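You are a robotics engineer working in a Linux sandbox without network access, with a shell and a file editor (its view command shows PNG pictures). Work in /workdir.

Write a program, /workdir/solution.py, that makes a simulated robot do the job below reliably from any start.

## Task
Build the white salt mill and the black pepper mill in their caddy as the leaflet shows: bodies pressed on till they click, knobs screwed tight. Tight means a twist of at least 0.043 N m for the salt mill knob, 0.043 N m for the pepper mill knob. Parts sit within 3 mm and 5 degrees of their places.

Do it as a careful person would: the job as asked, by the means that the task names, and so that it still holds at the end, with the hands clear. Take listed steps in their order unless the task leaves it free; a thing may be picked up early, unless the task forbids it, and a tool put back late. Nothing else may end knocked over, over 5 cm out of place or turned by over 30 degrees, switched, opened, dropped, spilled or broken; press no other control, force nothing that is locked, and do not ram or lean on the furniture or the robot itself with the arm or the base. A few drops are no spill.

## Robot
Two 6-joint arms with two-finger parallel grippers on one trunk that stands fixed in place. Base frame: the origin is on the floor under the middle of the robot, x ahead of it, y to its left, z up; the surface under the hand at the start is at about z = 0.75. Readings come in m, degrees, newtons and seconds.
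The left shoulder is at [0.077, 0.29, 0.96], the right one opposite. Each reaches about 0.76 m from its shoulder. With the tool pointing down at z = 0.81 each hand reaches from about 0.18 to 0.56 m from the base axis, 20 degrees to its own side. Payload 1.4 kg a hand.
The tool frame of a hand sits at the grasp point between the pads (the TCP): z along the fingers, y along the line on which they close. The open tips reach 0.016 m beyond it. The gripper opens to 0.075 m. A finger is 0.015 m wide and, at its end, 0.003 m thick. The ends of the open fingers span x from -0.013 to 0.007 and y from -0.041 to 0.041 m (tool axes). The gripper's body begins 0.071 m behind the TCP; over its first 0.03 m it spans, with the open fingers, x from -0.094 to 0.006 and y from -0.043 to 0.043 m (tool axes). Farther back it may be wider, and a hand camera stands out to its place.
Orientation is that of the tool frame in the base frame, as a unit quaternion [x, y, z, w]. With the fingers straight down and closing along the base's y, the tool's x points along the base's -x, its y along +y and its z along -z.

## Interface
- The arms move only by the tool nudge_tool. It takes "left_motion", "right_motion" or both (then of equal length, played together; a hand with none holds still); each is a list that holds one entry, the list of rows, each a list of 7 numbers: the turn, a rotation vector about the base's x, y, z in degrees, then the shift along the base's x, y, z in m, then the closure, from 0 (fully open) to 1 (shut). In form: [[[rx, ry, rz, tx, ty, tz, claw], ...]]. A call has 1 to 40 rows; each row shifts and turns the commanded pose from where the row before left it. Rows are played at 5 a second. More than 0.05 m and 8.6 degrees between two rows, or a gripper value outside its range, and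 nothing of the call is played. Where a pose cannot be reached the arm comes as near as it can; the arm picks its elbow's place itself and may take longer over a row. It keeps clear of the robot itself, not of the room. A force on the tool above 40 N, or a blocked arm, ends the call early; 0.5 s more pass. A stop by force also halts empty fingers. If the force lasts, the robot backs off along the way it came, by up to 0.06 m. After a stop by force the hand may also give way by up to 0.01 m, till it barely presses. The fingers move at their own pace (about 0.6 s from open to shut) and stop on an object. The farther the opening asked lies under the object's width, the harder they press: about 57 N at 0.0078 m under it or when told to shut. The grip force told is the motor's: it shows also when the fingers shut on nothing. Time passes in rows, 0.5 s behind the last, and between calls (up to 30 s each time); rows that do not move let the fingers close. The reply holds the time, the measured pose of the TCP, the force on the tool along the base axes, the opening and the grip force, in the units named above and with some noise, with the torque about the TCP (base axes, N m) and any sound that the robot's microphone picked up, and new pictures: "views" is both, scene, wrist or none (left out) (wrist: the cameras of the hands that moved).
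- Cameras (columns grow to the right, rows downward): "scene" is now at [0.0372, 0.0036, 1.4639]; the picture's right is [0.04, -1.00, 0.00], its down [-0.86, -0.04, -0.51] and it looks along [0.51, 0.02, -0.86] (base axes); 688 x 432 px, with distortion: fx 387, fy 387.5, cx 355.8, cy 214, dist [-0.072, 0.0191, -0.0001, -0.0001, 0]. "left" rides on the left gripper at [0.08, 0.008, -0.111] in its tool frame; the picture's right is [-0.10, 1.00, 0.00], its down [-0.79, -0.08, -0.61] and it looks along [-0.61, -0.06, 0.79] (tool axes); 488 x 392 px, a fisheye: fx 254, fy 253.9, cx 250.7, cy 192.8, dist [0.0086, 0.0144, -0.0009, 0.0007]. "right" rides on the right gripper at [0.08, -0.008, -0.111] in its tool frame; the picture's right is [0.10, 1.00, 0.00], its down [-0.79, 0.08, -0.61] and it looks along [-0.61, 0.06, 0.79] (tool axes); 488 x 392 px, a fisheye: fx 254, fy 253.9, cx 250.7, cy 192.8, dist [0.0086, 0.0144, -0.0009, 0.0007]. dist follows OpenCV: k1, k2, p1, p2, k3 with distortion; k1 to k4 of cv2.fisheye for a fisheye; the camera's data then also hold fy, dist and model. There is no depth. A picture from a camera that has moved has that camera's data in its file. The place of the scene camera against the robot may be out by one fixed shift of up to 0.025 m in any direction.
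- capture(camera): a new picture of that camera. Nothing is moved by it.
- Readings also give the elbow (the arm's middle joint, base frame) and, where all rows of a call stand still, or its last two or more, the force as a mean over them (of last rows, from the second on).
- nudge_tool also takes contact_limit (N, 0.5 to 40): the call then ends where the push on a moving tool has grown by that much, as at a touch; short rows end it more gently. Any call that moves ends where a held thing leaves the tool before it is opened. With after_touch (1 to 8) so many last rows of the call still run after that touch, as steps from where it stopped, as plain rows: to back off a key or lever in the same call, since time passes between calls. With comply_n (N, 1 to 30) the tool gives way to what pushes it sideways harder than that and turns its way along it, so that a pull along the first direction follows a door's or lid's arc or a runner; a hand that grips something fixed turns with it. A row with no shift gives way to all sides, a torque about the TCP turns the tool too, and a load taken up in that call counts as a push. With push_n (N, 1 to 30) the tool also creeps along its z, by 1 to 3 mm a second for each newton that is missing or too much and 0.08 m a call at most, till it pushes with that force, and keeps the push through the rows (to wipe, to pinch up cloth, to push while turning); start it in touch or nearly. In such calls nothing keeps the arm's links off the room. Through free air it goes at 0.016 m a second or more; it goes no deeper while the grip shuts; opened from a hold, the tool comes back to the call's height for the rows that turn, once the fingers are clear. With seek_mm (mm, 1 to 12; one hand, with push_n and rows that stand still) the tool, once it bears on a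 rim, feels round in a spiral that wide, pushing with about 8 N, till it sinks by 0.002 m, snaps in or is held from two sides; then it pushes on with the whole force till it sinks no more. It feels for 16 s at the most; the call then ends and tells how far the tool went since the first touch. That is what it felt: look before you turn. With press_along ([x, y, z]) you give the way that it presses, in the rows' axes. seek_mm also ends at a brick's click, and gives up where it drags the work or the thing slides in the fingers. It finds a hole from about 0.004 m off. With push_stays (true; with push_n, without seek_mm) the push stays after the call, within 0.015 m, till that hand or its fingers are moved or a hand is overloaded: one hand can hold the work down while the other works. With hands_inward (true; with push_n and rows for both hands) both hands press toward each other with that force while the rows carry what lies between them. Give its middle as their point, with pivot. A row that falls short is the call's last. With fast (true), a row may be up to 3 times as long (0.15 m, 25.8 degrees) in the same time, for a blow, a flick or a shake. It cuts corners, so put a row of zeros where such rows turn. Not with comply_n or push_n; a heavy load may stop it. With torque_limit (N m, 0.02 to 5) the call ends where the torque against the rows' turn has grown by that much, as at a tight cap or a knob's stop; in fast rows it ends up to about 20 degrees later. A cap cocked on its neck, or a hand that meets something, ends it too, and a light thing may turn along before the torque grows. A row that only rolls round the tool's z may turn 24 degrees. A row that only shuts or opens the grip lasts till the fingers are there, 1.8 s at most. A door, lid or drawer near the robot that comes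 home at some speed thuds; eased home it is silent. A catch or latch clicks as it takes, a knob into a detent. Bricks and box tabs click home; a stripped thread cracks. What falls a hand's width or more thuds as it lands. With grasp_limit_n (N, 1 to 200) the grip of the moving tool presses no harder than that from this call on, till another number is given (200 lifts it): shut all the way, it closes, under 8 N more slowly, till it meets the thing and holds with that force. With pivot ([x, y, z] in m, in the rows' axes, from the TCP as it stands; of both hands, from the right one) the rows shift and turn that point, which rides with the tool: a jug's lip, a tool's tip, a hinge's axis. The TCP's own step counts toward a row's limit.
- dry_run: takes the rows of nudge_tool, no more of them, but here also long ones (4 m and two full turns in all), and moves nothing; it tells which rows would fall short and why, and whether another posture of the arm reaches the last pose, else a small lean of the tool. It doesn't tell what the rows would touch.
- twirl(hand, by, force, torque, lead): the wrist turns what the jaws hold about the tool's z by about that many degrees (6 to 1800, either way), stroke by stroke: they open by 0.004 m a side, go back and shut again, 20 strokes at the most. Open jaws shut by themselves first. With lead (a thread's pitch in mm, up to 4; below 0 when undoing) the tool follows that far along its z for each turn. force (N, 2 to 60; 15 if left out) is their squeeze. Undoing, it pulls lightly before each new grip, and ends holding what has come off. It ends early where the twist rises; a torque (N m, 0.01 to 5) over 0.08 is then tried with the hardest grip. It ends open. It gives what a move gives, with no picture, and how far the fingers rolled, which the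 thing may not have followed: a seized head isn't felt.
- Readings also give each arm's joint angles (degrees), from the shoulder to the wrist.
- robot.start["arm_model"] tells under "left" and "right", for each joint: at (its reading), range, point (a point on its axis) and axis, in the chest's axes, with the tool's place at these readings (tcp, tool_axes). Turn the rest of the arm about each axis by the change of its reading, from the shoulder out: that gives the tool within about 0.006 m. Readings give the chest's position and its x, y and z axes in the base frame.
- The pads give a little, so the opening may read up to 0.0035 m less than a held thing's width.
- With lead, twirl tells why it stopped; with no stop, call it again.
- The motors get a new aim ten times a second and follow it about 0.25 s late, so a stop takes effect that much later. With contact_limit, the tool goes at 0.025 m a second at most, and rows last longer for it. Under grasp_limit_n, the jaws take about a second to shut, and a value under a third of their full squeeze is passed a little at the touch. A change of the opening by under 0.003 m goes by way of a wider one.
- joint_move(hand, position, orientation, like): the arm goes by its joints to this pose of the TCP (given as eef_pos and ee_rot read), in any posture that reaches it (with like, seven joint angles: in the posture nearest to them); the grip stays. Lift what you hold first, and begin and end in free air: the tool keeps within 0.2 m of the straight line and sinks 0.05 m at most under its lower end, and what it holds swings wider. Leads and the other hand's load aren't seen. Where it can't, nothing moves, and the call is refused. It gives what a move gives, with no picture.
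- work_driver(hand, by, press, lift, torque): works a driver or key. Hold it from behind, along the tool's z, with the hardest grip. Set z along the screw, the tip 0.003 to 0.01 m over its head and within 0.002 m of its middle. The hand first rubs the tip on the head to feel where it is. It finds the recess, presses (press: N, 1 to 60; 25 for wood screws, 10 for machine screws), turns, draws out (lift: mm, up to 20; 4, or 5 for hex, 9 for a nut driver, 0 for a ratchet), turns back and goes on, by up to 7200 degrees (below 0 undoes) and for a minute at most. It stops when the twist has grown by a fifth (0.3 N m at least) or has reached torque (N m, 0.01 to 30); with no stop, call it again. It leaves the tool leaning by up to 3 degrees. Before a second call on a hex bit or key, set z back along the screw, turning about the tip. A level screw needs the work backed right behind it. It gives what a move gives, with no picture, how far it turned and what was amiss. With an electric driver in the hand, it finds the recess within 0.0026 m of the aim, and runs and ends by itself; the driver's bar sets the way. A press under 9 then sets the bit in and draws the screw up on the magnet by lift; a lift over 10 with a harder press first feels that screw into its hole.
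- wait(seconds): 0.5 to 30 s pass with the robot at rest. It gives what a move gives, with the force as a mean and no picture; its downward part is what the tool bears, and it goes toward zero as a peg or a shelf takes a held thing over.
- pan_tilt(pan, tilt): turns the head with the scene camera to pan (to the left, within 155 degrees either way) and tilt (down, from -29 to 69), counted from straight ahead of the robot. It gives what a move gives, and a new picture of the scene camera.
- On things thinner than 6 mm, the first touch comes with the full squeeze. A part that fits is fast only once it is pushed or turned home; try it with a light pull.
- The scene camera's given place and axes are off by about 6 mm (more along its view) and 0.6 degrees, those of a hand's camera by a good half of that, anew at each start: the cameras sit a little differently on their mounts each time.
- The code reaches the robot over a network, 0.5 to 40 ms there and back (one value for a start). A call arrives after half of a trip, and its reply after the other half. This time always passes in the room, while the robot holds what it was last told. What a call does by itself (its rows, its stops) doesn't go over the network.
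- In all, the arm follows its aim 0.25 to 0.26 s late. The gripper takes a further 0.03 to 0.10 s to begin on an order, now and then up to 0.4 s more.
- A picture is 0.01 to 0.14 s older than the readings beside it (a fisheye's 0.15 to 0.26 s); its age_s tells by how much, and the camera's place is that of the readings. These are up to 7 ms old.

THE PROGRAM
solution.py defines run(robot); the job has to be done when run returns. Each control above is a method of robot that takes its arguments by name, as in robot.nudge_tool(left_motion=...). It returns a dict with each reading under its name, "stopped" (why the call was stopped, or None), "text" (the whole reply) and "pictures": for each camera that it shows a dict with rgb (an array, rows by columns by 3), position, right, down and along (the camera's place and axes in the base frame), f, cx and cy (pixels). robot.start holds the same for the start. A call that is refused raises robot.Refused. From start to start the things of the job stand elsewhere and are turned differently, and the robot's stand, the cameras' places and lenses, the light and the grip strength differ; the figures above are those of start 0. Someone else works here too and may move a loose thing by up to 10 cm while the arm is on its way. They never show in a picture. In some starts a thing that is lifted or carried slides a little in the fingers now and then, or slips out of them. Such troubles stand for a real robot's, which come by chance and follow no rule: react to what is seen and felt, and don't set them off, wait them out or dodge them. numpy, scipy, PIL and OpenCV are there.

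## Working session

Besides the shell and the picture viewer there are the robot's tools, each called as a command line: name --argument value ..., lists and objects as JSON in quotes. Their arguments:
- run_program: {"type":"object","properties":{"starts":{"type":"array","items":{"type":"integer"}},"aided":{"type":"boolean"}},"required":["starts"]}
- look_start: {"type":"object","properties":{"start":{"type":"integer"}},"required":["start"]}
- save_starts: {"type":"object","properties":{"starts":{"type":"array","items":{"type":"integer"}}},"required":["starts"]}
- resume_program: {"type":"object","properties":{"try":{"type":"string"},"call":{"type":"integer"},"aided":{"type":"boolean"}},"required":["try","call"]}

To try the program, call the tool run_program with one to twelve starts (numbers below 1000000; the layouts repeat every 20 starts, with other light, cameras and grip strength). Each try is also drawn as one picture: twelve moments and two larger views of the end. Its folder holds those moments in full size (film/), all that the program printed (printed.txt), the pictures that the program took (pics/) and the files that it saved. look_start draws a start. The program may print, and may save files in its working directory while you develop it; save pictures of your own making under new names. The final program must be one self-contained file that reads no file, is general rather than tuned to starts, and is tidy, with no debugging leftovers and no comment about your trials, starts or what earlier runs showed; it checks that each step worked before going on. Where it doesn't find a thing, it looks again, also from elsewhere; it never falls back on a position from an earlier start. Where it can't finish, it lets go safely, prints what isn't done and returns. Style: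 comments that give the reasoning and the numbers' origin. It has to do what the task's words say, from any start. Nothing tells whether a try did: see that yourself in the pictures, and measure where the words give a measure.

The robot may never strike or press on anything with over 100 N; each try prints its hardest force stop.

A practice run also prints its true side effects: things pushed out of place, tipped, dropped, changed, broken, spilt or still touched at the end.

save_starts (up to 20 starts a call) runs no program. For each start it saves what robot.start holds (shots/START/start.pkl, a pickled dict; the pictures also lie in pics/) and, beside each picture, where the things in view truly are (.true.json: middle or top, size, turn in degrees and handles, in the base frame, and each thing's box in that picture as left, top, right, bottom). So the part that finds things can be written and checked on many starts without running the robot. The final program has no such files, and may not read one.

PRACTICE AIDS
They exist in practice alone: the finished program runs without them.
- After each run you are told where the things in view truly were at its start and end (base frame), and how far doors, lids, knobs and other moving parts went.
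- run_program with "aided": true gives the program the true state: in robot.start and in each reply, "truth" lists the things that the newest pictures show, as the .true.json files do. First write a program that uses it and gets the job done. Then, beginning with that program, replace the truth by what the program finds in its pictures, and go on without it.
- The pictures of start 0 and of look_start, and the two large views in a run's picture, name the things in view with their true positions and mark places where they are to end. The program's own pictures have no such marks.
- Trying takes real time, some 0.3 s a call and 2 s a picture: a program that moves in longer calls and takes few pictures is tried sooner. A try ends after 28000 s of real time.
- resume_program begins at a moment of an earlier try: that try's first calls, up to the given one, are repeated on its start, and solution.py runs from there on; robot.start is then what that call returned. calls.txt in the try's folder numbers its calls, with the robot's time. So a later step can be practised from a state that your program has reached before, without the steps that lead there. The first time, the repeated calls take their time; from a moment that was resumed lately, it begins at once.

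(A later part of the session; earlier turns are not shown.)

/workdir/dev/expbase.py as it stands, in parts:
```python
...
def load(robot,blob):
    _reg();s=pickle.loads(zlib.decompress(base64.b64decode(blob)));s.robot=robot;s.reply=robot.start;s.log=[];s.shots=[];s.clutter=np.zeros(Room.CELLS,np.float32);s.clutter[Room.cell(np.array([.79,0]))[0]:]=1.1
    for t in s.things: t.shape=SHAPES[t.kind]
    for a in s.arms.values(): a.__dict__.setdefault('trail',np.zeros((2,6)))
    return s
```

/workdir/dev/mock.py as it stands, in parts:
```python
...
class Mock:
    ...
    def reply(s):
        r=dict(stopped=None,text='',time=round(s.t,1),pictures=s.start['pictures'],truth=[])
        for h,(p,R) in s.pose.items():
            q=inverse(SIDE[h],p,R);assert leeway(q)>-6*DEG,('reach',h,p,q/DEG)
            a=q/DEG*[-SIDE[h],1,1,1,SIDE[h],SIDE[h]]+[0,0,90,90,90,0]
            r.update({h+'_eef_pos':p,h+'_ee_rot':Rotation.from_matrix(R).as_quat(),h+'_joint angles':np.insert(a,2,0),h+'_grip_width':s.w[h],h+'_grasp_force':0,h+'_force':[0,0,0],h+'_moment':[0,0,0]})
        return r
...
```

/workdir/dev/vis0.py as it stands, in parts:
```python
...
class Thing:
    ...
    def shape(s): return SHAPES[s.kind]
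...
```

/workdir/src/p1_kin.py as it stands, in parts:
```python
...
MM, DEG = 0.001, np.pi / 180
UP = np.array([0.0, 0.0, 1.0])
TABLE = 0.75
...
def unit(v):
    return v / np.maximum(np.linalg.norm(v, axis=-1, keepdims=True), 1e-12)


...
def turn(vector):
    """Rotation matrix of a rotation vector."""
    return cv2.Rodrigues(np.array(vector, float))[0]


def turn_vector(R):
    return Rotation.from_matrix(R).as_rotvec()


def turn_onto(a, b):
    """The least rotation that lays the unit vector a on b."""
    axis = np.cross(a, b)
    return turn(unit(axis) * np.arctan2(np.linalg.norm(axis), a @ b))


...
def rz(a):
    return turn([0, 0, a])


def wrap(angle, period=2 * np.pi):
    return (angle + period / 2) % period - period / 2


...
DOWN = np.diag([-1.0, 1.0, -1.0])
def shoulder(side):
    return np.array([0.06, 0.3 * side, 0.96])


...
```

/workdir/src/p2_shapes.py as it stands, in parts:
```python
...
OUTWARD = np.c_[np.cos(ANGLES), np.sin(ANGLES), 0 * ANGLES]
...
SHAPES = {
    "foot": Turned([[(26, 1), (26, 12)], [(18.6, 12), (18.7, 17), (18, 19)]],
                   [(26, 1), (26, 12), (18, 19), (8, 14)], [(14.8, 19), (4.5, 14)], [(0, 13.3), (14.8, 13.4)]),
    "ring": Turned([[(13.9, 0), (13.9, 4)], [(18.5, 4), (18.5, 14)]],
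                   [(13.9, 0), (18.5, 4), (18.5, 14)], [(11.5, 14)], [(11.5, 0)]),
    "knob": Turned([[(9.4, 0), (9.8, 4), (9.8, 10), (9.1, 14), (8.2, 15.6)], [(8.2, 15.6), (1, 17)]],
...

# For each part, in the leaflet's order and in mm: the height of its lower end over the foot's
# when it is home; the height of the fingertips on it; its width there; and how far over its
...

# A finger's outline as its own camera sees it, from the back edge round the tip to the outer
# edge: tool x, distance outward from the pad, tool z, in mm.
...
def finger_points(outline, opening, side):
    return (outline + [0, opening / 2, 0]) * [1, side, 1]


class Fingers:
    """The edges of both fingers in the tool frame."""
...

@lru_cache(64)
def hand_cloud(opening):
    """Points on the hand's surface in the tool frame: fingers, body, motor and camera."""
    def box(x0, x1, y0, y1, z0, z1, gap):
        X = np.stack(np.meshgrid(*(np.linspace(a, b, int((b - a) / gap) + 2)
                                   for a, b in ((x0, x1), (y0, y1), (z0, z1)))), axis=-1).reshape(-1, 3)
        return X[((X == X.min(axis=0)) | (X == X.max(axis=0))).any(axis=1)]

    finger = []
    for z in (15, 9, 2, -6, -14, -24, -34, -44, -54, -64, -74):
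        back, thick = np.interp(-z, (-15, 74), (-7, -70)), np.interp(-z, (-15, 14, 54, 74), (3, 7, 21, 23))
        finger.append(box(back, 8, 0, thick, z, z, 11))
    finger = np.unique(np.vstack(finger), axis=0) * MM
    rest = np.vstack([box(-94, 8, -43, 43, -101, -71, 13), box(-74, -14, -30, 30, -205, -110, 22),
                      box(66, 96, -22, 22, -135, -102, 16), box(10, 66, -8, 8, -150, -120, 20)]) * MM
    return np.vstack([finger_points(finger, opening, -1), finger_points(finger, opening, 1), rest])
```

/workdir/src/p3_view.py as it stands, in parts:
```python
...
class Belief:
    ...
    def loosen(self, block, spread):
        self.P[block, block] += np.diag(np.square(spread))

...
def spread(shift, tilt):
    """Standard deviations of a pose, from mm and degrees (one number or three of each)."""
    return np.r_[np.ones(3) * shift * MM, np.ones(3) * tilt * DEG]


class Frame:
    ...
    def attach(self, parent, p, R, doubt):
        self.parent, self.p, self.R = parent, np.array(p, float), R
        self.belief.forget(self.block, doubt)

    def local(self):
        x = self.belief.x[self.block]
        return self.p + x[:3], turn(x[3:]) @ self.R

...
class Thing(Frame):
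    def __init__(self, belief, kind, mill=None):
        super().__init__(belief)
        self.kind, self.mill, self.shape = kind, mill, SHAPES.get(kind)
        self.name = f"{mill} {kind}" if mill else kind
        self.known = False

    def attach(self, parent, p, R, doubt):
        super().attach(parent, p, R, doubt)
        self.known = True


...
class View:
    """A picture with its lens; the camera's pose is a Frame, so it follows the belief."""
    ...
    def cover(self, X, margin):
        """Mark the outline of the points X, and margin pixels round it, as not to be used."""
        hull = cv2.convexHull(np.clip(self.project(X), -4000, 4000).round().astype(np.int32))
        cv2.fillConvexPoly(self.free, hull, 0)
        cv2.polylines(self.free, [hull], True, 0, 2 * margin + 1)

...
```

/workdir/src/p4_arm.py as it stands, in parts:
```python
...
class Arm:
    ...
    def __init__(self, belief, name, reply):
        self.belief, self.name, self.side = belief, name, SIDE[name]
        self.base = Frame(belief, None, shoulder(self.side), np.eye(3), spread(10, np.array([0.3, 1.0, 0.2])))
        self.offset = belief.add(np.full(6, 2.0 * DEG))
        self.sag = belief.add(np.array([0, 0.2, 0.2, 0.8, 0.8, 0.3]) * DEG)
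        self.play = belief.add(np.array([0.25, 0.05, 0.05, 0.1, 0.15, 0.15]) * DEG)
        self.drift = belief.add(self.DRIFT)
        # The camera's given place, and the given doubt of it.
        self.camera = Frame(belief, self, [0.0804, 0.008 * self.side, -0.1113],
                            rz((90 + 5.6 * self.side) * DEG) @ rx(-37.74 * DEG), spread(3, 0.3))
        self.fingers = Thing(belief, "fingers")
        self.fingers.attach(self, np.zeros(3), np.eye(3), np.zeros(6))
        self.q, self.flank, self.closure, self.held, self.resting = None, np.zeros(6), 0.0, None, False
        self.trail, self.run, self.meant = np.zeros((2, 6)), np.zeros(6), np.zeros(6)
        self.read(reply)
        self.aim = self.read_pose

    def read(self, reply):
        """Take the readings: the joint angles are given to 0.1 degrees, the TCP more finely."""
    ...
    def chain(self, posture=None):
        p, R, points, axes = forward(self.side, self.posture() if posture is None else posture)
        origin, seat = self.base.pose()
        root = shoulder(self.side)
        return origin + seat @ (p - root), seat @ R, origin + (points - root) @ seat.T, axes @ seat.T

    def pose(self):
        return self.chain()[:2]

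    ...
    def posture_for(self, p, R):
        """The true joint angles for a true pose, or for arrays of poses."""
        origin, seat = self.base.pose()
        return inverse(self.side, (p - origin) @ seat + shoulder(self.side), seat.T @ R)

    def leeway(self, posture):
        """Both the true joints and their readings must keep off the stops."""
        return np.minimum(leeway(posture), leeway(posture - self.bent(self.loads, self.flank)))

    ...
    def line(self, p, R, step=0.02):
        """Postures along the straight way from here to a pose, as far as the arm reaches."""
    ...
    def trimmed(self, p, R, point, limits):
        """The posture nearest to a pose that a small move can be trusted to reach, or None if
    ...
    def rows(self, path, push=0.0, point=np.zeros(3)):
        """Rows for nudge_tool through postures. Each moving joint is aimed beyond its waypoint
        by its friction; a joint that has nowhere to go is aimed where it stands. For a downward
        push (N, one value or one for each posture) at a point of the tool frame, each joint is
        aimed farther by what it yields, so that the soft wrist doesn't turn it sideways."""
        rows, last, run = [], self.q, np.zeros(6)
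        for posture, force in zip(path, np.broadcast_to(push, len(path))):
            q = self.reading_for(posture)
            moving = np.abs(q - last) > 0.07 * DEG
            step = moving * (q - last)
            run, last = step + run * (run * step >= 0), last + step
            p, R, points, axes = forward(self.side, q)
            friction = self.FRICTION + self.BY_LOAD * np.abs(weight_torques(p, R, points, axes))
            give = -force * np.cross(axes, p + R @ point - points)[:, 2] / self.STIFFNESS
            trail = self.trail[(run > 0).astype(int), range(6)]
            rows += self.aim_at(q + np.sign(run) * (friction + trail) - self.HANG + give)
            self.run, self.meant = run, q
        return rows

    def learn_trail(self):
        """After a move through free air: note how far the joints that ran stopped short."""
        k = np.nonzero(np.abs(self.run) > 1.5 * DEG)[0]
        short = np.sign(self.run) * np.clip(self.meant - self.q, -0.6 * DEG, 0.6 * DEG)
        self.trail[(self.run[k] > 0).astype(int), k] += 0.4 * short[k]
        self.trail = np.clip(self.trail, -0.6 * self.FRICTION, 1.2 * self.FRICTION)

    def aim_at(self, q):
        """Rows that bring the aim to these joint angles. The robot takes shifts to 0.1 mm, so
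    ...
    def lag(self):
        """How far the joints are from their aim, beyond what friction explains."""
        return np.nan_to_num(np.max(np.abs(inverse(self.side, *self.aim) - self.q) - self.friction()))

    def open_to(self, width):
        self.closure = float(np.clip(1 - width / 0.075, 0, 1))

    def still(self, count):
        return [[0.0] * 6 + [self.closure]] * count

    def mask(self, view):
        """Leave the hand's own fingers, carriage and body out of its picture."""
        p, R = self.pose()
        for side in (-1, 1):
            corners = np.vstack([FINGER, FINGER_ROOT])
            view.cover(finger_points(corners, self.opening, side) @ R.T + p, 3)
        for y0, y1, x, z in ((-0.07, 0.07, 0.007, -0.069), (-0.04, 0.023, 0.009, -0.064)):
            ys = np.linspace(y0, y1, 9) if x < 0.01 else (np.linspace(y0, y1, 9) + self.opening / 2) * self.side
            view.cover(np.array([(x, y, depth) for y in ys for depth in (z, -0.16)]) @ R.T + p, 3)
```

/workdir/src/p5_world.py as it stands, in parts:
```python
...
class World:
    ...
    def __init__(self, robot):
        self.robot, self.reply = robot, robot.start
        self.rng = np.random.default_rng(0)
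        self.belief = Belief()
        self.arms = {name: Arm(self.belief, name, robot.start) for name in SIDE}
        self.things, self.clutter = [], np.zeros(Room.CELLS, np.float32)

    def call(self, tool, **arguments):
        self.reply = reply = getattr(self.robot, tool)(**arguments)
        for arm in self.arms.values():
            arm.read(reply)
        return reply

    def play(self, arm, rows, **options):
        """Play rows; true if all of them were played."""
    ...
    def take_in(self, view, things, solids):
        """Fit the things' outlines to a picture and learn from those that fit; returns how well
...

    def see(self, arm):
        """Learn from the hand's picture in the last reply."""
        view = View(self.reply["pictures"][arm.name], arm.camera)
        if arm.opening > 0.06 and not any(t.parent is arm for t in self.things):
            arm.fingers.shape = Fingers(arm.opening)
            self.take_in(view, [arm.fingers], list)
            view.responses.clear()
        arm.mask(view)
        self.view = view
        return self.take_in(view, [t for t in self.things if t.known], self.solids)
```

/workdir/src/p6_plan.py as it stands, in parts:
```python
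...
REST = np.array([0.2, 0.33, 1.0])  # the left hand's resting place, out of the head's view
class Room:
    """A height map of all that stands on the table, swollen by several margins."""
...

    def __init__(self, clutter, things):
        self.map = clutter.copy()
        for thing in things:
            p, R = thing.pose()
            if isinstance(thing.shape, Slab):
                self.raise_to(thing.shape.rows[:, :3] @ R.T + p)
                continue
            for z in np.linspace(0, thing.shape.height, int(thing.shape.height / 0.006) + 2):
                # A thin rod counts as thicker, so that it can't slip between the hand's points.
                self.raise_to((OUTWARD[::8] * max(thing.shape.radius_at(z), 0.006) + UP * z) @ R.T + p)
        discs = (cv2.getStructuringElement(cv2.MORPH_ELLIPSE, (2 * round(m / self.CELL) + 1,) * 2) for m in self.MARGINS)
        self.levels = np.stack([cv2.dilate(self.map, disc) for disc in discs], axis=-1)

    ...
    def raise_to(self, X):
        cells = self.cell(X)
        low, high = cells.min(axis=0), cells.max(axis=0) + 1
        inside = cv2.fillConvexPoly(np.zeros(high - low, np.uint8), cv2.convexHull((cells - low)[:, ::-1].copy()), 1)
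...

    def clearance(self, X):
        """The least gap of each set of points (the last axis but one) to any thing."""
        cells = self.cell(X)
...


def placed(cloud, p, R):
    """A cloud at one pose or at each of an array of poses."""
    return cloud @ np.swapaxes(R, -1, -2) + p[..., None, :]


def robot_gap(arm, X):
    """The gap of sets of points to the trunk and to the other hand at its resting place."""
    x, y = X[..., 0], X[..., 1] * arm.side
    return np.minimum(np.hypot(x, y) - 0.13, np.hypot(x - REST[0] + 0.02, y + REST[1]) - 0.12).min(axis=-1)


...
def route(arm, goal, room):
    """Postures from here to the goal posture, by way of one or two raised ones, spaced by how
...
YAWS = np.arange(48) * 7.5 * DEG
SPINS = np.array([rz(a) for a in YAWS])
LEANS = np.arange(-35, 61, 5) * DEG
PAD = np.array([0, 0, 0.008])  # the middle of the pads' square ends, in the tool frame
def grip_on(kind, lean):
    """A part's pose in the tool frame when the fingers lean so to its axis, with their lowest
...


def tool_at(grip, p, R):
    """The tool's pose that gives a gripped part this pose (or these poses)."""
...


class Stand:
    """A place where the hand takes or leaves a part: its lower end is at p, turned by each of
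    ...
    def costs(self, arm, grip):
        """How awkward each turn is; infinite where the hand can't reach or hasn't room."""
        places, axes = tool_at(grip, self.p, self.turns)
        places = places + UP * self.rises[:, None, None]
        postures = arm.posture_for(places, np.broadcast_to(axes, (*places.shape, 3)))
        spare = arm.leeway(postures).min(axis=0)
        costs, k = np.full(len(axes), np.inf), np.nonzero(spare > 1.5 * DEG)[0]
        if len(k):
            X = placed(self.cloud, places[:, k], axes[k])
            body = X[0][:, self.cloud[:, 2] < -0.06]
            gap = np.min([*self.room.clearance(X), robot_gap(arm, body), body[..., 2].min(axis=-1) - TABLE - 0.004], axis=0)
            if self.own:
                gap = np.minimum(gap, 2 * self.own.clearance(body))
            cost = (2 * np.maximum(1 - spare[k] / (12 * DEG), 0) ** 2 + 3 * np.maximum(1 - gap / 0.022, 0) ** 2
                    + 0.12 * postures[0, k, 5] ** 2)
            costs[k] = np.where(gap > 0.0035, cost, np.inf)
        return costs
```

View /workdir/tmp/a.png

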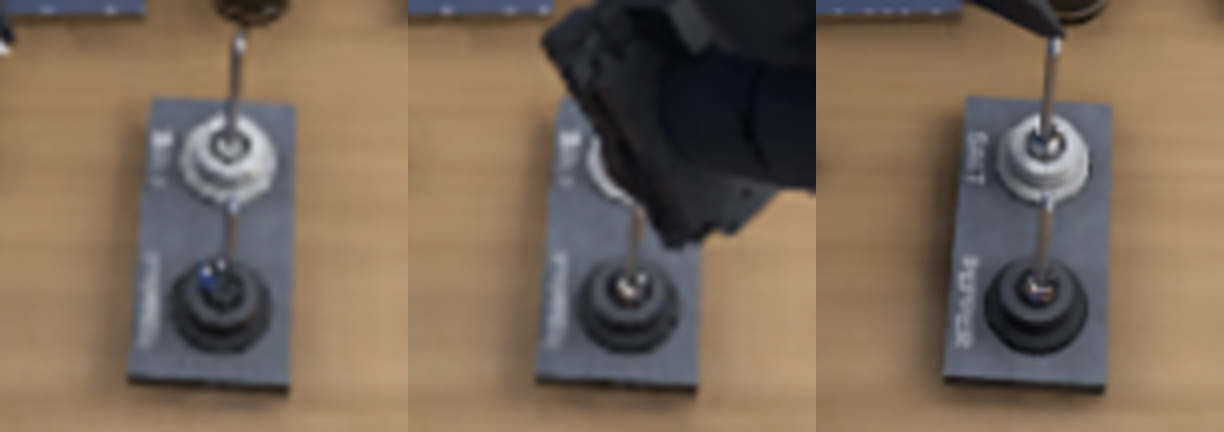

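```bash
cd /workdir && python3 - <<'EOF'
s=open('src/p2_shapes.py').read()
a=s.index("@lru_cache(64)\ndef hand_cloud")
s=s[:a]+'''def box(x0, x1, y0, y1, z0, z1, gap):
    """Points about gap apart on the faces of a box given in mm."""
    X = np.stack(np.meshgrid(*(np.linspace(a, b, int((b - a) / gap) + 2)
                               for a, b in ((x0, x1), (y0, y1), (z0, z1)))), axis=-1).reshape(-1, 3)
    return X[((X == X.min(axis=0)) | (X == X.max(axis=0))).any(axis=1)] * MM


def hand_pieces(opening):
    """The hand as convex sets of points in the tool frame: fingers, body, motor and camera."""
    slices = [box(np.interp(-z, (-15, 74), (-7, -70)), 8, 0, np.interp(-z, (-15, 14, 54, 74), (3, 7, 21, 23)), z, z, 11)
              for z in (15, 9, 2, -6, -14, -24, -34, -44, -54, -64, -74)]
    fingers = [finger_points(np.vstack(pair), opening, side) for pair in zip(slices, slices[1:]) for side in (-1, 1)]
    return fingers + [box(-94, 8, -43, 43, -101, -71, 13), box(-74, -14, -30, 30, -205, -110, 22),
                      box(66, 96, -22, 22, -135, -102, 16), box(10, 66, -8, 8, -150, -120, 20)]


@lru_cache(64)
def hand_cloud(opening):
    return np.unique(np.vstack(hand_pieces(opening)), axis=0)


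def placed(cloud, p, R):
    """A cloud at one pose or at each of an array of poses."""
    return cloud @ np.swapaxes(R, -1, -2) + p[..., None, :]
'''
a=s.index("# For each part, in the leaflet's order");b=s.index("# A finger's outline")
s=s[:a]+'''# For each part, in the leaflet's order, in mm: the height of its lower end over the foot's when
# it is home, and when it is first lined up (all from the ring on pass the shaft's tip); the
# height of the fingertips on it; and its width there. Then the grip's force in N.
Part = namedtuple("Part", "seat high grip width force")
PARTS = {kind: Part(*np.array(sizes[:4]) * MM, sizes[4]) for kind, sizes in {
    "foot": (0, 35, 4, 52, 30), "shaft": (4.6, 45, 58, 5, 60), "ring": (15.5, 152, 4.5, 37, 30),
    "spring": (28.6, 154, 4, 12.5, 15), "body": (12, 152, 66, 46, 50), "head": (94.3, 158, 7.5, 48, 40),
    "knob": (128.5, 158, 3.5, 19.5, 25)}.items()}
TIP = PARTS["shaft"].seat + SHAPES["shaft"].height

'''+s[b:]
open('src/p2_shapes.py','w').write(s)

s=open('src/p3_view.py').read()
s=s.replace("        self.known = False\n\n    def attach","        self.known = self.home = False\n\n    def attach")
open('src/p3_view.py','w').write(s)

s=open('src/p4_arm.py').read()
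s=s.replace('''            rows += self.aim_at(q + np.sign(run) * (friction + trail) - self.HANG + give)
''','''            way = np.where(run != 0, np.sign(run), np.clip(give / (0.3 * DEG), -1, 1))
            rows += self.aim_at(q + way * (friction + trail) - self.HANG + give)
''')
s=s.replace('''    def mask(self, view):''','''    def pieces(self):
        """The whole arm as convex sets of points in the room; its links are about 0.09 m thick."""
        p, R, points, _ = self.chain()
        middles = np.vstack([np.linspace(a, b, 4, endpoint=False) for a, b in zip(points[1:4], points[2:5])] + [points[4]])
        balls = middles[:, None] + 0.047 * unit(box(-1, 1, -1, 1, -1, 1, 1))
        return [placed(X, p, R) for X in hand_pieces(self.opening)] + [np.vstack(pair) for pair in zip(balls, balls[1:])]

    def mask(self, view):''')
s=s.replace("self.held, self.resting = None, np.zeros(6), 0.0, None, False","self.held = None, np.zeros(6), 0.0, None\n        self.resting = self.steadying = False")
open('src/p4_arm.py','w').write(s)

s=open('src/p6_plan.py').read()
a=s.index("def placed(");b=s.index("def robot_gap")
s=s[:a]+s[b:]
s=s.replace('''    def __init__(self, clutter, things):
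        self.map = clutter.copy()
''','''    def __init__(self, clutter, things, pieces=()):
        self.map = clutter.copy()
        for X in pieces:
            self.raise_to(X)
''')
s=s.replace('''            costs[k] = np.where(gap > 0.0035, cost, np.inf)
        return costs
''','''            costs[k] = np.where(gap > 0.0035, cost, np.inf)
        return costs

    def table(self, arms, kind, leans=LEANS):
        """The costs for each arm, lean and turn."""
        return np.array([[self.costs(arm, grip_on(kind, lean)) for lean in leans] for arm in arms])


def best_grip(pick, put):
    """From two tables: the least cost of one grip for both places, its arm and lean, and the
    turns at the two places, as indices. A steep hand is stiffer and sees the fit from above."""
    costs = pick.min(axis=2) + put.min(axis=2) + 0.3 * (LEANS / (40 * DEG)) ** 2
    k = np.unravel_index(costs.argmin(), costs.shape)
    return costs[k], *k, pick[k].argmin(), put[k].argmin()


def over_span(table, count):
    """The cost of turning from each turn through the next count steps clockwise."""
    return np.max([np.roll(table, k, axis=-1) for k in range(count + 1)], axis=0)


def widest_stroke(table):
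    """The lean, first turn and number of steps of the widest easy stroke in one arm's table."""
    for count in range(24, 1, -1):
        costs = over_span(table, count) + 0.3 * (LEANS[:, None] / (40 * DEG)) ** 2
        lean, first = np.unravel_index(costs.argmin(), costs.shape)
        if costs[lean, first] < 1.2 + 6 / count:
            return lean, first, count
    return 0, 0, 0
''')
open('src/p6_plan.py','w').write(s)

s=open('src/p5_world.py').read()
a=s.index("    def see(self, arm):")
s=s[:a]+'''    def other(self, arm):
        return next(a for a in self.arms.values() if a is not arm)

    def see(self, arm):
        """Learn from the hand's picture in the last reply."""
        self.view = view = View(self.reply["pictures"][arm.name], arm.camera)
        if arm.opening > 0.06 and not arm.held:
            arm.fingers.shape = Fingers(arm.opening)
            self.take_in(view, [arm.fingers], list)
            view.responses.clear()
        arm.mask(view)
        if not self.other(arm).resting:
            for X in self.other(arm).pieces():
                view.cover(X, 1)
        return self.take_in(view, [t for t in self.things if t.known], self.solids)
'''
open('src/p5_world.py','w').write(s)
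EOF
cat > src/p7_hands.py <<'EOF'


# ---------------------------------------------------------------- moving, taking and leaving

class Setback(Exception):
    """A step didn't work out as planned; the job goes on from what is then seen."""


class Hands(World):
    def room(self, without=()):
        things = [t for t in self.things if t.known and t not in without and not isinstance(t.parent, Arm)]
        return Room(self.clutter, things, [X for arm in self.arms.values() if arm.steadying for X in arm.pieces()])

    def look(self, arm, rows=(), free=True):
        """Play rows, come to rest, and learn from the hand's picture."""
        self.play(arm, [*rows, *arm.still(2)], views="wrist")
        if free and arm.lag() > 1.2 * DEG:
            self.play(arm, arm.still(4), views="wrist")
        if free and rows:
            arm.learn_trail()
        return self.see(arm)

    def way_to(self, arm, p, R):
        """Rows that bring the hand through free air to a pose."""
        other = self.other(arm)
        if not (other.resting or other.steadying):
            self.rest(other)
        goal = arm.posture_for(p, R)
        path = route(arm, goal, self.room()) if arm.leeway(goal) > -2 * DEG else None
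        if path is None:
            raise Setback(f"no clear way for the {arm.name} hand")
        arm.resting = False
        return arm.rows(path)

    def rest(self, arm):
        path = route(arm, arm.posture_for(REST * [1, arm.side, 1], DOWN), self.room())
        if path is None:
            raise Setback(f"no clear way back for the {arm.name} hand")
        self.play(arm, arm.rows(path))
        arm.resting = True

    def rise(self, arm, by):
        p, R = arm.pose()
        return self.look(arm, arm.rows(arm.line(p + UP * by, R, step=0.011)))

    def steer(self, arm, goal, point, limits, tries=4):
        """Correct the tool's pose toward goal() till the miss at a point of the tool frame is
        within limits, or as small as it gets; returns that miss."""
        for left in range(tries, -1, -1):
            (p, R), (origin, axes) = goal(), arm.pose()
            miss = np.r_[origin - p + (axes - R) @ point, turn_vector(axes @ R.T)]
            posture = arm.trimmed(p, R, point, limits)
            if not left or posture is None or np.linalg.norm(miss / limits) < 1.3:
                return miss
            self.play(arm, arm.rows([posture]))

    def surround(self, arm, thing, grip, spin, opening):
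        """Bring the open fingers down round a part, with the hand turned by spin."""
        def goal(rise=0.0):
            return tool_at(grip, thing.pose()[0] + UP * rise, spin)

        arm.open_to(opening)
        if self.look(arm, self.way_to(arm, *goal(0.045))).get(thing, 1) < 0.3:
            raise Setback(f"the {thing.name} isn't where it was")
        if self.look(arm, arm.rows(arm.line(*goal(0.005), step=0.013))).get(thing, 1) < 0.3:
            raise Setback(f"the {thing.name} isn't between the fingers")
        self.steer(arm, goal, PAD, spread(0.9, 2), 3)

    def shut(self, arm, thing, force):
        arm.open_to(0)
        self.play(arm, arm.still(4), grasp_limit_n=force)
        # The pads give, so the opening reads up to 3.5 mm under the width.
        if abs(arm.opening - PARTS[thing.kind].width + 0.001) > 0.0035:
            raise Setback(f"the fingers didn't close on the {thing.name}")

    def take(self, arm, thing, grip, spin):
        """Grip a part and lift it a little."""
        part = PARTS[thing.kind]
        self.surround(arm, thing, grip, spin, part.width + 0.022)
        self.shut(arm, thing, part.force)
        # The fingers centre the part and square it to their faces.
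        (p, R), (origin, axes) = thing.pose(), arm.pose()
        p, R = (p - origin) @ axes, axes.T @ R
        height = (PAD - p) @ R[:, 2]
        middle = (p + height * R[:, 2]) * [1, 0, 1]
        R = turn_onto(R[:, 2], unit(R[:, 2] * [1, 0, 1])) @ R
        thing.attach(arm, middle - height * R[:, 2], R, spread(np.array([1.0, 0.4, 0.8]), np.array([0.5, 1.0, 0.3])))
        arm.held = thing
        self.rise(arm, 0.035)

    def upright(self, arm, p, heading):
        """The tool pose that holds the part in the hand upright on p, with the hand so turned."""
        place, axes = arm.held.local()
        R = rz(heading) @ turn_onto(DOWN @ axes[:, 2], UP) @ DOWN
        return p - R @ place, R

    def press(self, arm, force):
        """Push the held part down where it stands, and ease off again."""
        posture, point = arm.posture(), arm.held.local()[0]
        self.play(arm, arm.rows([posture] * 4, force * np.array([0.4, 0.8, 1, 1]), point))

    def let_go(self, arm, gap=0.012):
        """Take the strain off the joints first, or the hand would spring aside as it opens."""
        rows = arm.rows([arm.posture()]) + arm.still(1)
        arm.open_to(arm.opening + gap)
        self.play(arm, rows + arm.still(2))
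        arm.held = None
EOF
cat > src/p9_job.py <<'EOF'


# ---------------------------------------------------------------- the job

PITCH = 0.8 * MM
TIGHT = 0.043


class Job(Hands):
    # ------------------------------------------------ places

    def part(self, mill, kind):
        return next(t for t in self.things if (t.mill, t.kind) == (mill, kind))

    def axis(self, mill, height=0.0):
        """The point of a mill's axis this high over its foot's lower end."""
        foot = self.part(mill, "foot")
        if foot.home:
            return foot.pose()[0] + UP * height
        caddy = self.part(None, "caddy")
        p, R = caddy.pose()
        return p + R @ [*caddy.shape.wells[MILLS.index(mill)], caddy.shape.floor + height]

    def tip(self, mill, height):
        """The point this high on the upright through the shaft's tip."""
        p, R = self.part(mill, "shaft").pose()
        return p + R[:, 2] * SHAPES["shaft"].height + UP * (height - TIP)

    def built(self, mill):
        return [t for t in self.things if t.mill == mill and t.home] + [self.part(None, "caddy")]

    def pick_table(self, thing, p):
        opening = min(PARTS[thing.kind].width + 0.022, 0.075)
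        return Stand(p, SPINS, (0, 0.02, 0.045), opening, self.room([thing])).table(self.arms.values(), thing.kind)

    def mill_table(self, thing, rises, opening, leans=LEANS):
        own = self.built(thing.mill)
        stand = Stand(self.axis(thing.mill), SPINS, rises, opening, self.room([thing, *own]), Room(self.clutter, own))
        return stand.table(self.arms.values(), thing.kind, leans)

    # ------------------------------------------------ bringing a part to its mill

    def fetch(self, thing):
        """Take a part with a grip that also suits its mill; returns the arm. Where there is
        none, the part is first set down at a place that is handier."""
        part, arms = PARTS[thing.kind], list(self.arms.values())
        pick = self.pick_table(thing, thing.pose()[0])
        put = self.mill_table(thing, np.linspace(part.seat, part.high, 4), part.width + 0.012)
        if thing.kind == "head":
            put = over_span(put, 9)
        cost, hand, lean, first, last = best_grip(pick, put)
        if cost > 3 and thing.kind != "shaft" and self.hand_over(thing, pick, put, cost):
            cost, hand, lean, first, last = best_grip(self.pick_table(thing, thing.pose()[0]), put)
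        if np.isinf(cost):
            raise Setback(f"no grip brings the {thing.name} to its mill")
        self.take(arms[hand], thing, grip_on(thing.kind, LEANS[lean]), SPINS[first])
        self.heading = YAWS[last]
        return arms[hand]

    def hand_over(self, thing, pick, put, cost):
        """Move a part to a free place on the table, if that makes its way easier than cost."""
        places = np.array([(x, y, TABLE) for x in np.arange(0.27, 0.56, 0.035) for y in np.arange(-0.25, 0.26, 0.035)])
        places = places[self.room([thing]).clearance(places[:, None] + OUTWARD[::8] * 0.03 + UP * 0.003) >= 0.022]
        best = None
        for p in sorted(places, key=lambda p: np.hypot(p[0] - 0.36, p[1] - 0.2 * thing.pose()[0][1]))[:14]:
            table = self.pick_table(thing, p)
            plan = best_grip(pick, table)
            total = plan[0] + best_grip(table, put)[0] + 1.5
            if total < cost:
                cost, best = total, (p, *plan[1:])
        if best is None:
            return False
        p, hand, lean, first, last = best
        arm = list(self.arms.values())[hand]
        self.take(arm, thing, grip_on(thing.kind, LEANS[lean]), SPINS[first])
        self.heading = YAWS[last]
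        self.carry(arm, p + UP * 0.03)
        self.lower(arm, p + UP * 0.006)
        self.lower(arm, p - UP * 0.002, touch=True)
        p = thing.pose()[0]
        self.let_go(arm, 0.02)
        thing.attach(None, [*p[:2], TABLE], np.eye(3), spread(np.array([1.5, 1.5, 0]), 0))
        self.rise(arm, 0.045)
        return True

    def carry(self, arm, p):
        self.look(arm, self.way_to(arm, *self.upright(arm, p, self.heading)))

    def lower(self, arm, p, touch=False):
        """Bring the held part straight to p; slowly where it may touch something."""
        path = arm.line(*self.upright(arm, p, self.heading), step=0.003 if touch else 0.011)
        return self.look(arm, arm.rows(path), free=not touch)

    def aim(self, arm, place, across=0.5):
        limits = spread(np.array([across, across, 1.5]), np.array([1.2, 1.2, 3]))
        self.steer(arm, lambda: self.upright(arm, place(), self.heading), arm.held.local()[0], limits)

    def height(self, thing):
        return thing.pose()[0][2] - self.axis(thing.mill)[2]

    def enter(self, arm, line, mouth, depth):
        """Line the held part up over a narrow mouth at this height on line(mill, height), and
        lower it in by depth. If it lands on the rim it is lifted and lined up anew."""
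        thing = arm.held
        for _ in range(7):
            self.lower(arm, line(thing.mill, mouth + 0.005))
            self.aim(arm, lambda: line(thing.mill, mouth + 0.003))
            self.lower(arm, line(thing.mill, mouth - depth), touch=True)
            if self.height(thing) < mouth - depth / 2:
                return
            self.stir(thing.mill)
        raise Setback(f"the {thing.name} doesn't go in")

    def stir(self, mill):
        """A touch may shift a mill in its well, and the caddy on the table."""
        self.belief.loosen(self.part(mill, "foot").block, spread(np.array([0.5, 0.5, 0]), 0) * self.part(mill, "foot").home)
        self.belief.loosen(self.part(None, "caddy").block, spread(np.array([0.3, 0.3, 0]), np.array([0, 0, 0.3])))

    def leave(self, arm, play, rise, gap=0.012):
        """Let go of a part on its seat, where it has this much play (mm), and draw the hand up."""
        thing, height = arm.held, self.height(arm.held)
        p, seat = thing.pose()[0], PARTS[thing.kind].seat
        self.let_go(arm, gap)
        if thing.kind == "foot":
            thing.attach(None, [*p[:2], p[2] - height], np.eye(3), spread(np.array([play, play, 0.3]), 0))
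        else:
            tilt = np.array([0.3, 0.3, 0]) * (thing.kind == "shaft")
            thing.attach(self.part(thing.mill, "foot"), UP * max(seat, min(height, seat + 0.0045) * (thing.kind == "knob")),
                         np.eye(3), spread(np.array([play, play, 0.4]), tilt))
        thing.home = True
        self.stir(thing.mill)
        return self.rise(arm, rise)

    # ------------------------------------------------ the leaflet's steps

    def fit_foot(self, arm, mill):
        self.enter(arm, self.axis, 0.006, 0.007)
        self.leave(arm, 1.0, 0.04)

    def fit_shaft(self, arm, mill):
        self.enter(arm, self.axis, 0.0146, 0.007)
        self.lower(arm, self.axis(mill, 0.004), touch=True)
        self.leave(arm, 0.3, 0.085, 0.022)

    def fit_ring(self, arm, mill):
        self.aim(arm, lambda: self.tip(mill, TIP + 0.01), 1.5)
        self.lower(arm, self.axis(mill, 0.085))
        self.lower(arm, self.axis(mill, 0.036))
        self.enter(arm, self.axis, 0.0196, 0.005)
        self.leave(arm, 0.5, 0.13)

    def fit_spring(self, arm, mill):
        self.enter(arm, self.tip, TIP, 0.006)
        self.lower(arm, self.axis(mill, 0.11))
        self.lower(arm, self.axis(mill, 0.07))
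        self.lower(arm, self.axis(mill, 0.033))
        self.leave(arm, 1.2, 0.12)

    def fit_body(self, arm, mill):
        self.aim(arm, lambda: self.tip(mill, TIP + 0.01), 1.5)
        self.lower(arm, self.axis(mill, 0.085))
        self.heard = ""
        self.enter(arm, self.axis, 0.03, 0.009)
        self.lower(arm, self.axis(mill, 0.012), touch=True)
        for force in (4, 9, 15):
            self.press(arm, force)
            if "snap" in self.heard or "click" in self.heard:
                break
        else:
            raise Setback(f"the {mill} body didn't click")
        self.leave(arm, 0.2, 0.065)

    def fit_head(self, arm, mill):
        head = arm.held
        self.enter(arm, self.tip, TIP, 0.007)
        for step in (0, 1, 1, 1, -0.5, -1, -1):
            if step:
                self.heading -= step * 22.5 * DEG
                self.play(arm, arm.rows(arm.line(*self.upright(arm, self.tip(mill, 0.124), self.heading))))
                self.aim(arm, lambda: self.tip(mill, 0.123), 0.8)
            self.lower(arm, self.tip(mill, 0.113), touch=True)
            if self.height(head) < 0.117:
                break
        else:
            raise Setback(f"the {mill} head doesn't go over the shaft's square")
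        self.enter(arm, self.axis, 0.1, 0.007)
        self.press(arm, 2)
        self.leave(arm, 0.5, 0.055)

    def fit_knob(self, arm, mill):
        self.enter(arm, self.tip, TIP, 0.007)
        self.press(arm, 2)
        self.leave(arm, 0.5, 0.04)

    # ------------------------------------------------ screwing

    def knob_table(self, knob):
        return self.mill_table(knob, PARTS["knob"].seat + np.array([0, 0.02, 0.05]), 0.03)

    def start_strokes(self, arm, knob, stroke):
        lean, first, count = stroke
        if not count:
            raise Setback(f"no room to turn the {knob.name}")
        self.grip, self.headings = grip_on("knob", LEANS[lean]), YAWS[first] - YAWS[:count + 1]
        self.surround(arm, knob, self.grip, SPINS[first], 0.03)

    def swing(self, arm, knob, headings, push=0.0):
        """Rows that swing the hand round the knob's axis."""
        path = [arm.posture_for(*tool_at(self.grip, knob.pose()[0], rz(a))) for a in headings]
        return arm.rows(path, push, self.grip[0])

    def swing_back(self, arm, knob):
        self.look(arm, self.swing(arm, knob, self.headings[-2::-1]))
        self.steer(arm, lambda: tool_at(self.grip, knob.pose()[0], rz(self.headings[0])), PAD, spread(1.0, 3), 2)

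    def run_down(self, mill):
        """Turn the knob down its thread with one hand. Once it is down the head turns along."""
        knob = self.part(mill, "knob")
        strokes = [widest_stroke(table) for table in self.knob_table(knob)]
        arm, stroke = max(zip(self.arms.values(), strokes), key=lambda pair: pair[1][2] - 4 * pair[0].resting)
        self.start_strokes(arm, knob, stroke)
        sweep = self.headings[0] - self.headings[-1]
        count = int(np.ceil(1.15 * 0.0055 / PITCH * 2 * np.pi / sweep))
        for k in range(count):
            if k:
                self.swing_back(arm, knob)
            self.shut(arm, knob, 12)
            self.play(arm, self.swing(arm, knob, self.headings[1:], 1.5))
            self.let_go(arm, 0.010)
            knob.p[2] = max(knob.p[2] - 0.9 * PITCH * sweep / (2 * np.pi), PARTS["knob"].seat)
            self.belief.loosen(knob.block, spread(np.array([0.1, 0.1, 0.15]), 0))
            self.stir(mill)
        self.rise(arm, 0.05)

    def plan_tightening(self, mill):
        """The best pair: one hand lying nearly level round the head, the other turning the knob."""
        head, knob, arms = self.part(mill, "head"), self.part(mill, "knob"), list(self.arms.values())
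        leans, own = np.array([70, 80, 90]) * DEG, self.built(mill)
        tables = self.mill_table(head, PARTS["head"].seat + np.array([0, 0.02, 0.05]), 0.07, leans)
        plans = []
        for holder, table in zip(arms, tables):
            # It is least in the way when it points at the other arm's shoulder.
            way = shoulder(-holder.side) - head.pose()[0]
            table = table + 0.5 * wrap(YAWS - np.arctan2(way[1], way[0])) ** 2
            for costs, lean in zip(table, leans):
                if np.isinf(costs.min()):
                    continue
                grip, spin = grip_on("head", lean), SPINS[costs.argmin()]
                pieces = holder.pieces(holder.posture_for(*tool_at(grip, head.pose()[0], spin)), 0.05)
                room = Room(self.clutter, [t for t in self.things if t.known and t not in own], pieces)
                stand = Stand(knob.pose()[0], SPINS, (0, 0.02, 0.05), 0.03, room, Room(self.clutter, own))
                stroke = widest_stroke(stand.table([self.other(holder)], "knob")[0])
                plans.append((min(stroke[2], 10) - 2 * costs.min() - 0.5 * abs(LEANS[stroke[0]]) / (10 * DEG), holder, grip, spin, stroke))
        if not plans:
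            raise Setback(f"no hand can hold the {head.name}")
        return max(plans, key=lambda plan: plan[0])[1:]


MILLS = ("salt", "pepper")
EOF
python3 - <<'EOF'
s=open('/workdir/src/p4_arm.py').read()
s=s.replace('''    def pieces(self):
''','''    def pieces(self, posture=None, opening=None):
''').replace('''        p, R, points, _ = self.chain()
        middles''','''        p, R, points, _ = self.chain(posture)
        middles''').replace("hand_pieces(self.opening)]","hand_pieces(opening or self.opening)]")
open('/workdir/src/p4_arm.py','w').write(s)
s=open('/workdir/src/p5_world.py').read()
s=s.replace('''            arm.read(reply)
        return reply''','''            arm.read(reply)
        self.heard += " ".join(line for line in reply["text"].split("\\n") if line.startswith("heard"))
        return reply''').replace("self.robot, self.reply = robot, robot.start","self.robot, self.reply, self.heard = robot, robot.start, \"\"")
open('/workdir/src/p5_world.py','w').write(s)
EOF
cat tmp/feas.py | head -20; grep -h -m1 -B2 -A2 'heard' runs/015_start4/printed.txt | cut -c1-100; python3 -c "
import pickle
L=pickle.load(open('runs/015_start4/log.pkl','rb'))
r=[r for r in L if 'heard' in r['text']][0];print([k for k in r]);print(r.get('heard'))"
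```

```text
exec(open('/workdir/dev/lib.py').read())
import json
RISE={'foot':(2,20,45),'shaft':(0,20,45),'ring':(3,45,90,131),'spring':(3,45,85,118),'body':(-2,45,90,135),'head':(0,25,54),'knob':(-2,12,30)}
def world(st):
    w=World(type('R',(),dict(start=pickle.load(open(f'shots/{st}/start.pkl','rb')))));T={}
    for f in glob.glob(f'shots/{st}/pics/*.true.json'):
        for t in json.load(open(f))['things']: T[t['name'],tuple(t['centre'])]=t
    w.T={}
    for t in sorted(T.values(),key=lambda t:-t['centre'][1]):
        k=t['name'].split()[-1];m=t['name'].split()[0]
        if k not in SHAPES or 'drive' in t['name']: print('skip',t['name']);continue
        if k=='spring': m='pepper' if 'salt spring' in w.T else 'salt'
        th=Thing(w.belief,k,None if k in('caddy','holder') else m);th.attach(None,[*t['centre'][:2],t['foot_top_z'][0]],rz(t['yaw']*DEG),np.zeros(6));w.things.append(th);w.T[th.name]=th
    return w
if __name__=='__main__':
  for st in map(int,sys.argv[1:]):
    w=world(st);clutter=np.zeros(Room.CELLS,np.float32);out=[];t0=time.time()
    for kind,part in PARTS.items():
        for i,mill in enumerate(('salt','pepper')):
            t=w.T.get(f'{mill} {kind}')
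    pepper body true [311. -14. 827.] tilt 1 yaw -178.0 | err [-0.4 -0.3 -0.4] tilt 0.6 
  go 25.0 [174] [-3.  -1.2] z 22.9 tilt [0.4 0.4] F [-0.5 -0.6  0.7] lag [-0.3  0.5  0.3 -1.  -0.  -
   >> 175 None ['heard: snap']
 look 175 r [ 0.3 -0.3 -0. ] [-0.1 -0.1 -0.1] lag0.1 pbo:78
    pepper body true [313. -14. 818.] tilt 1 yaw -178.0 | err [-0.3 -0.  -1. ] tilt 0.4 
['stopped', 'text', 'time', 'left_eef_pos', 'left_ee_rot', 'left_force', 'left_mean force', 'left_moment', 'left_grip_width', 'left_grasp_force', 'left_joint angles', 'left_elbow', 'right_eef_pos', 'right_ee_rot', 'right_force', 'right_mean force', 'right_moment', 'right_grip_width', 'right_grasp_force', 'right_joint angles', 'right_elbow', "right joints allow a turn about the tool's z of", 'chest position', 'chest axes', 'head pan, tilt', 'heard', 'truth', 'pictures', 'tool', 'args']
snap
```

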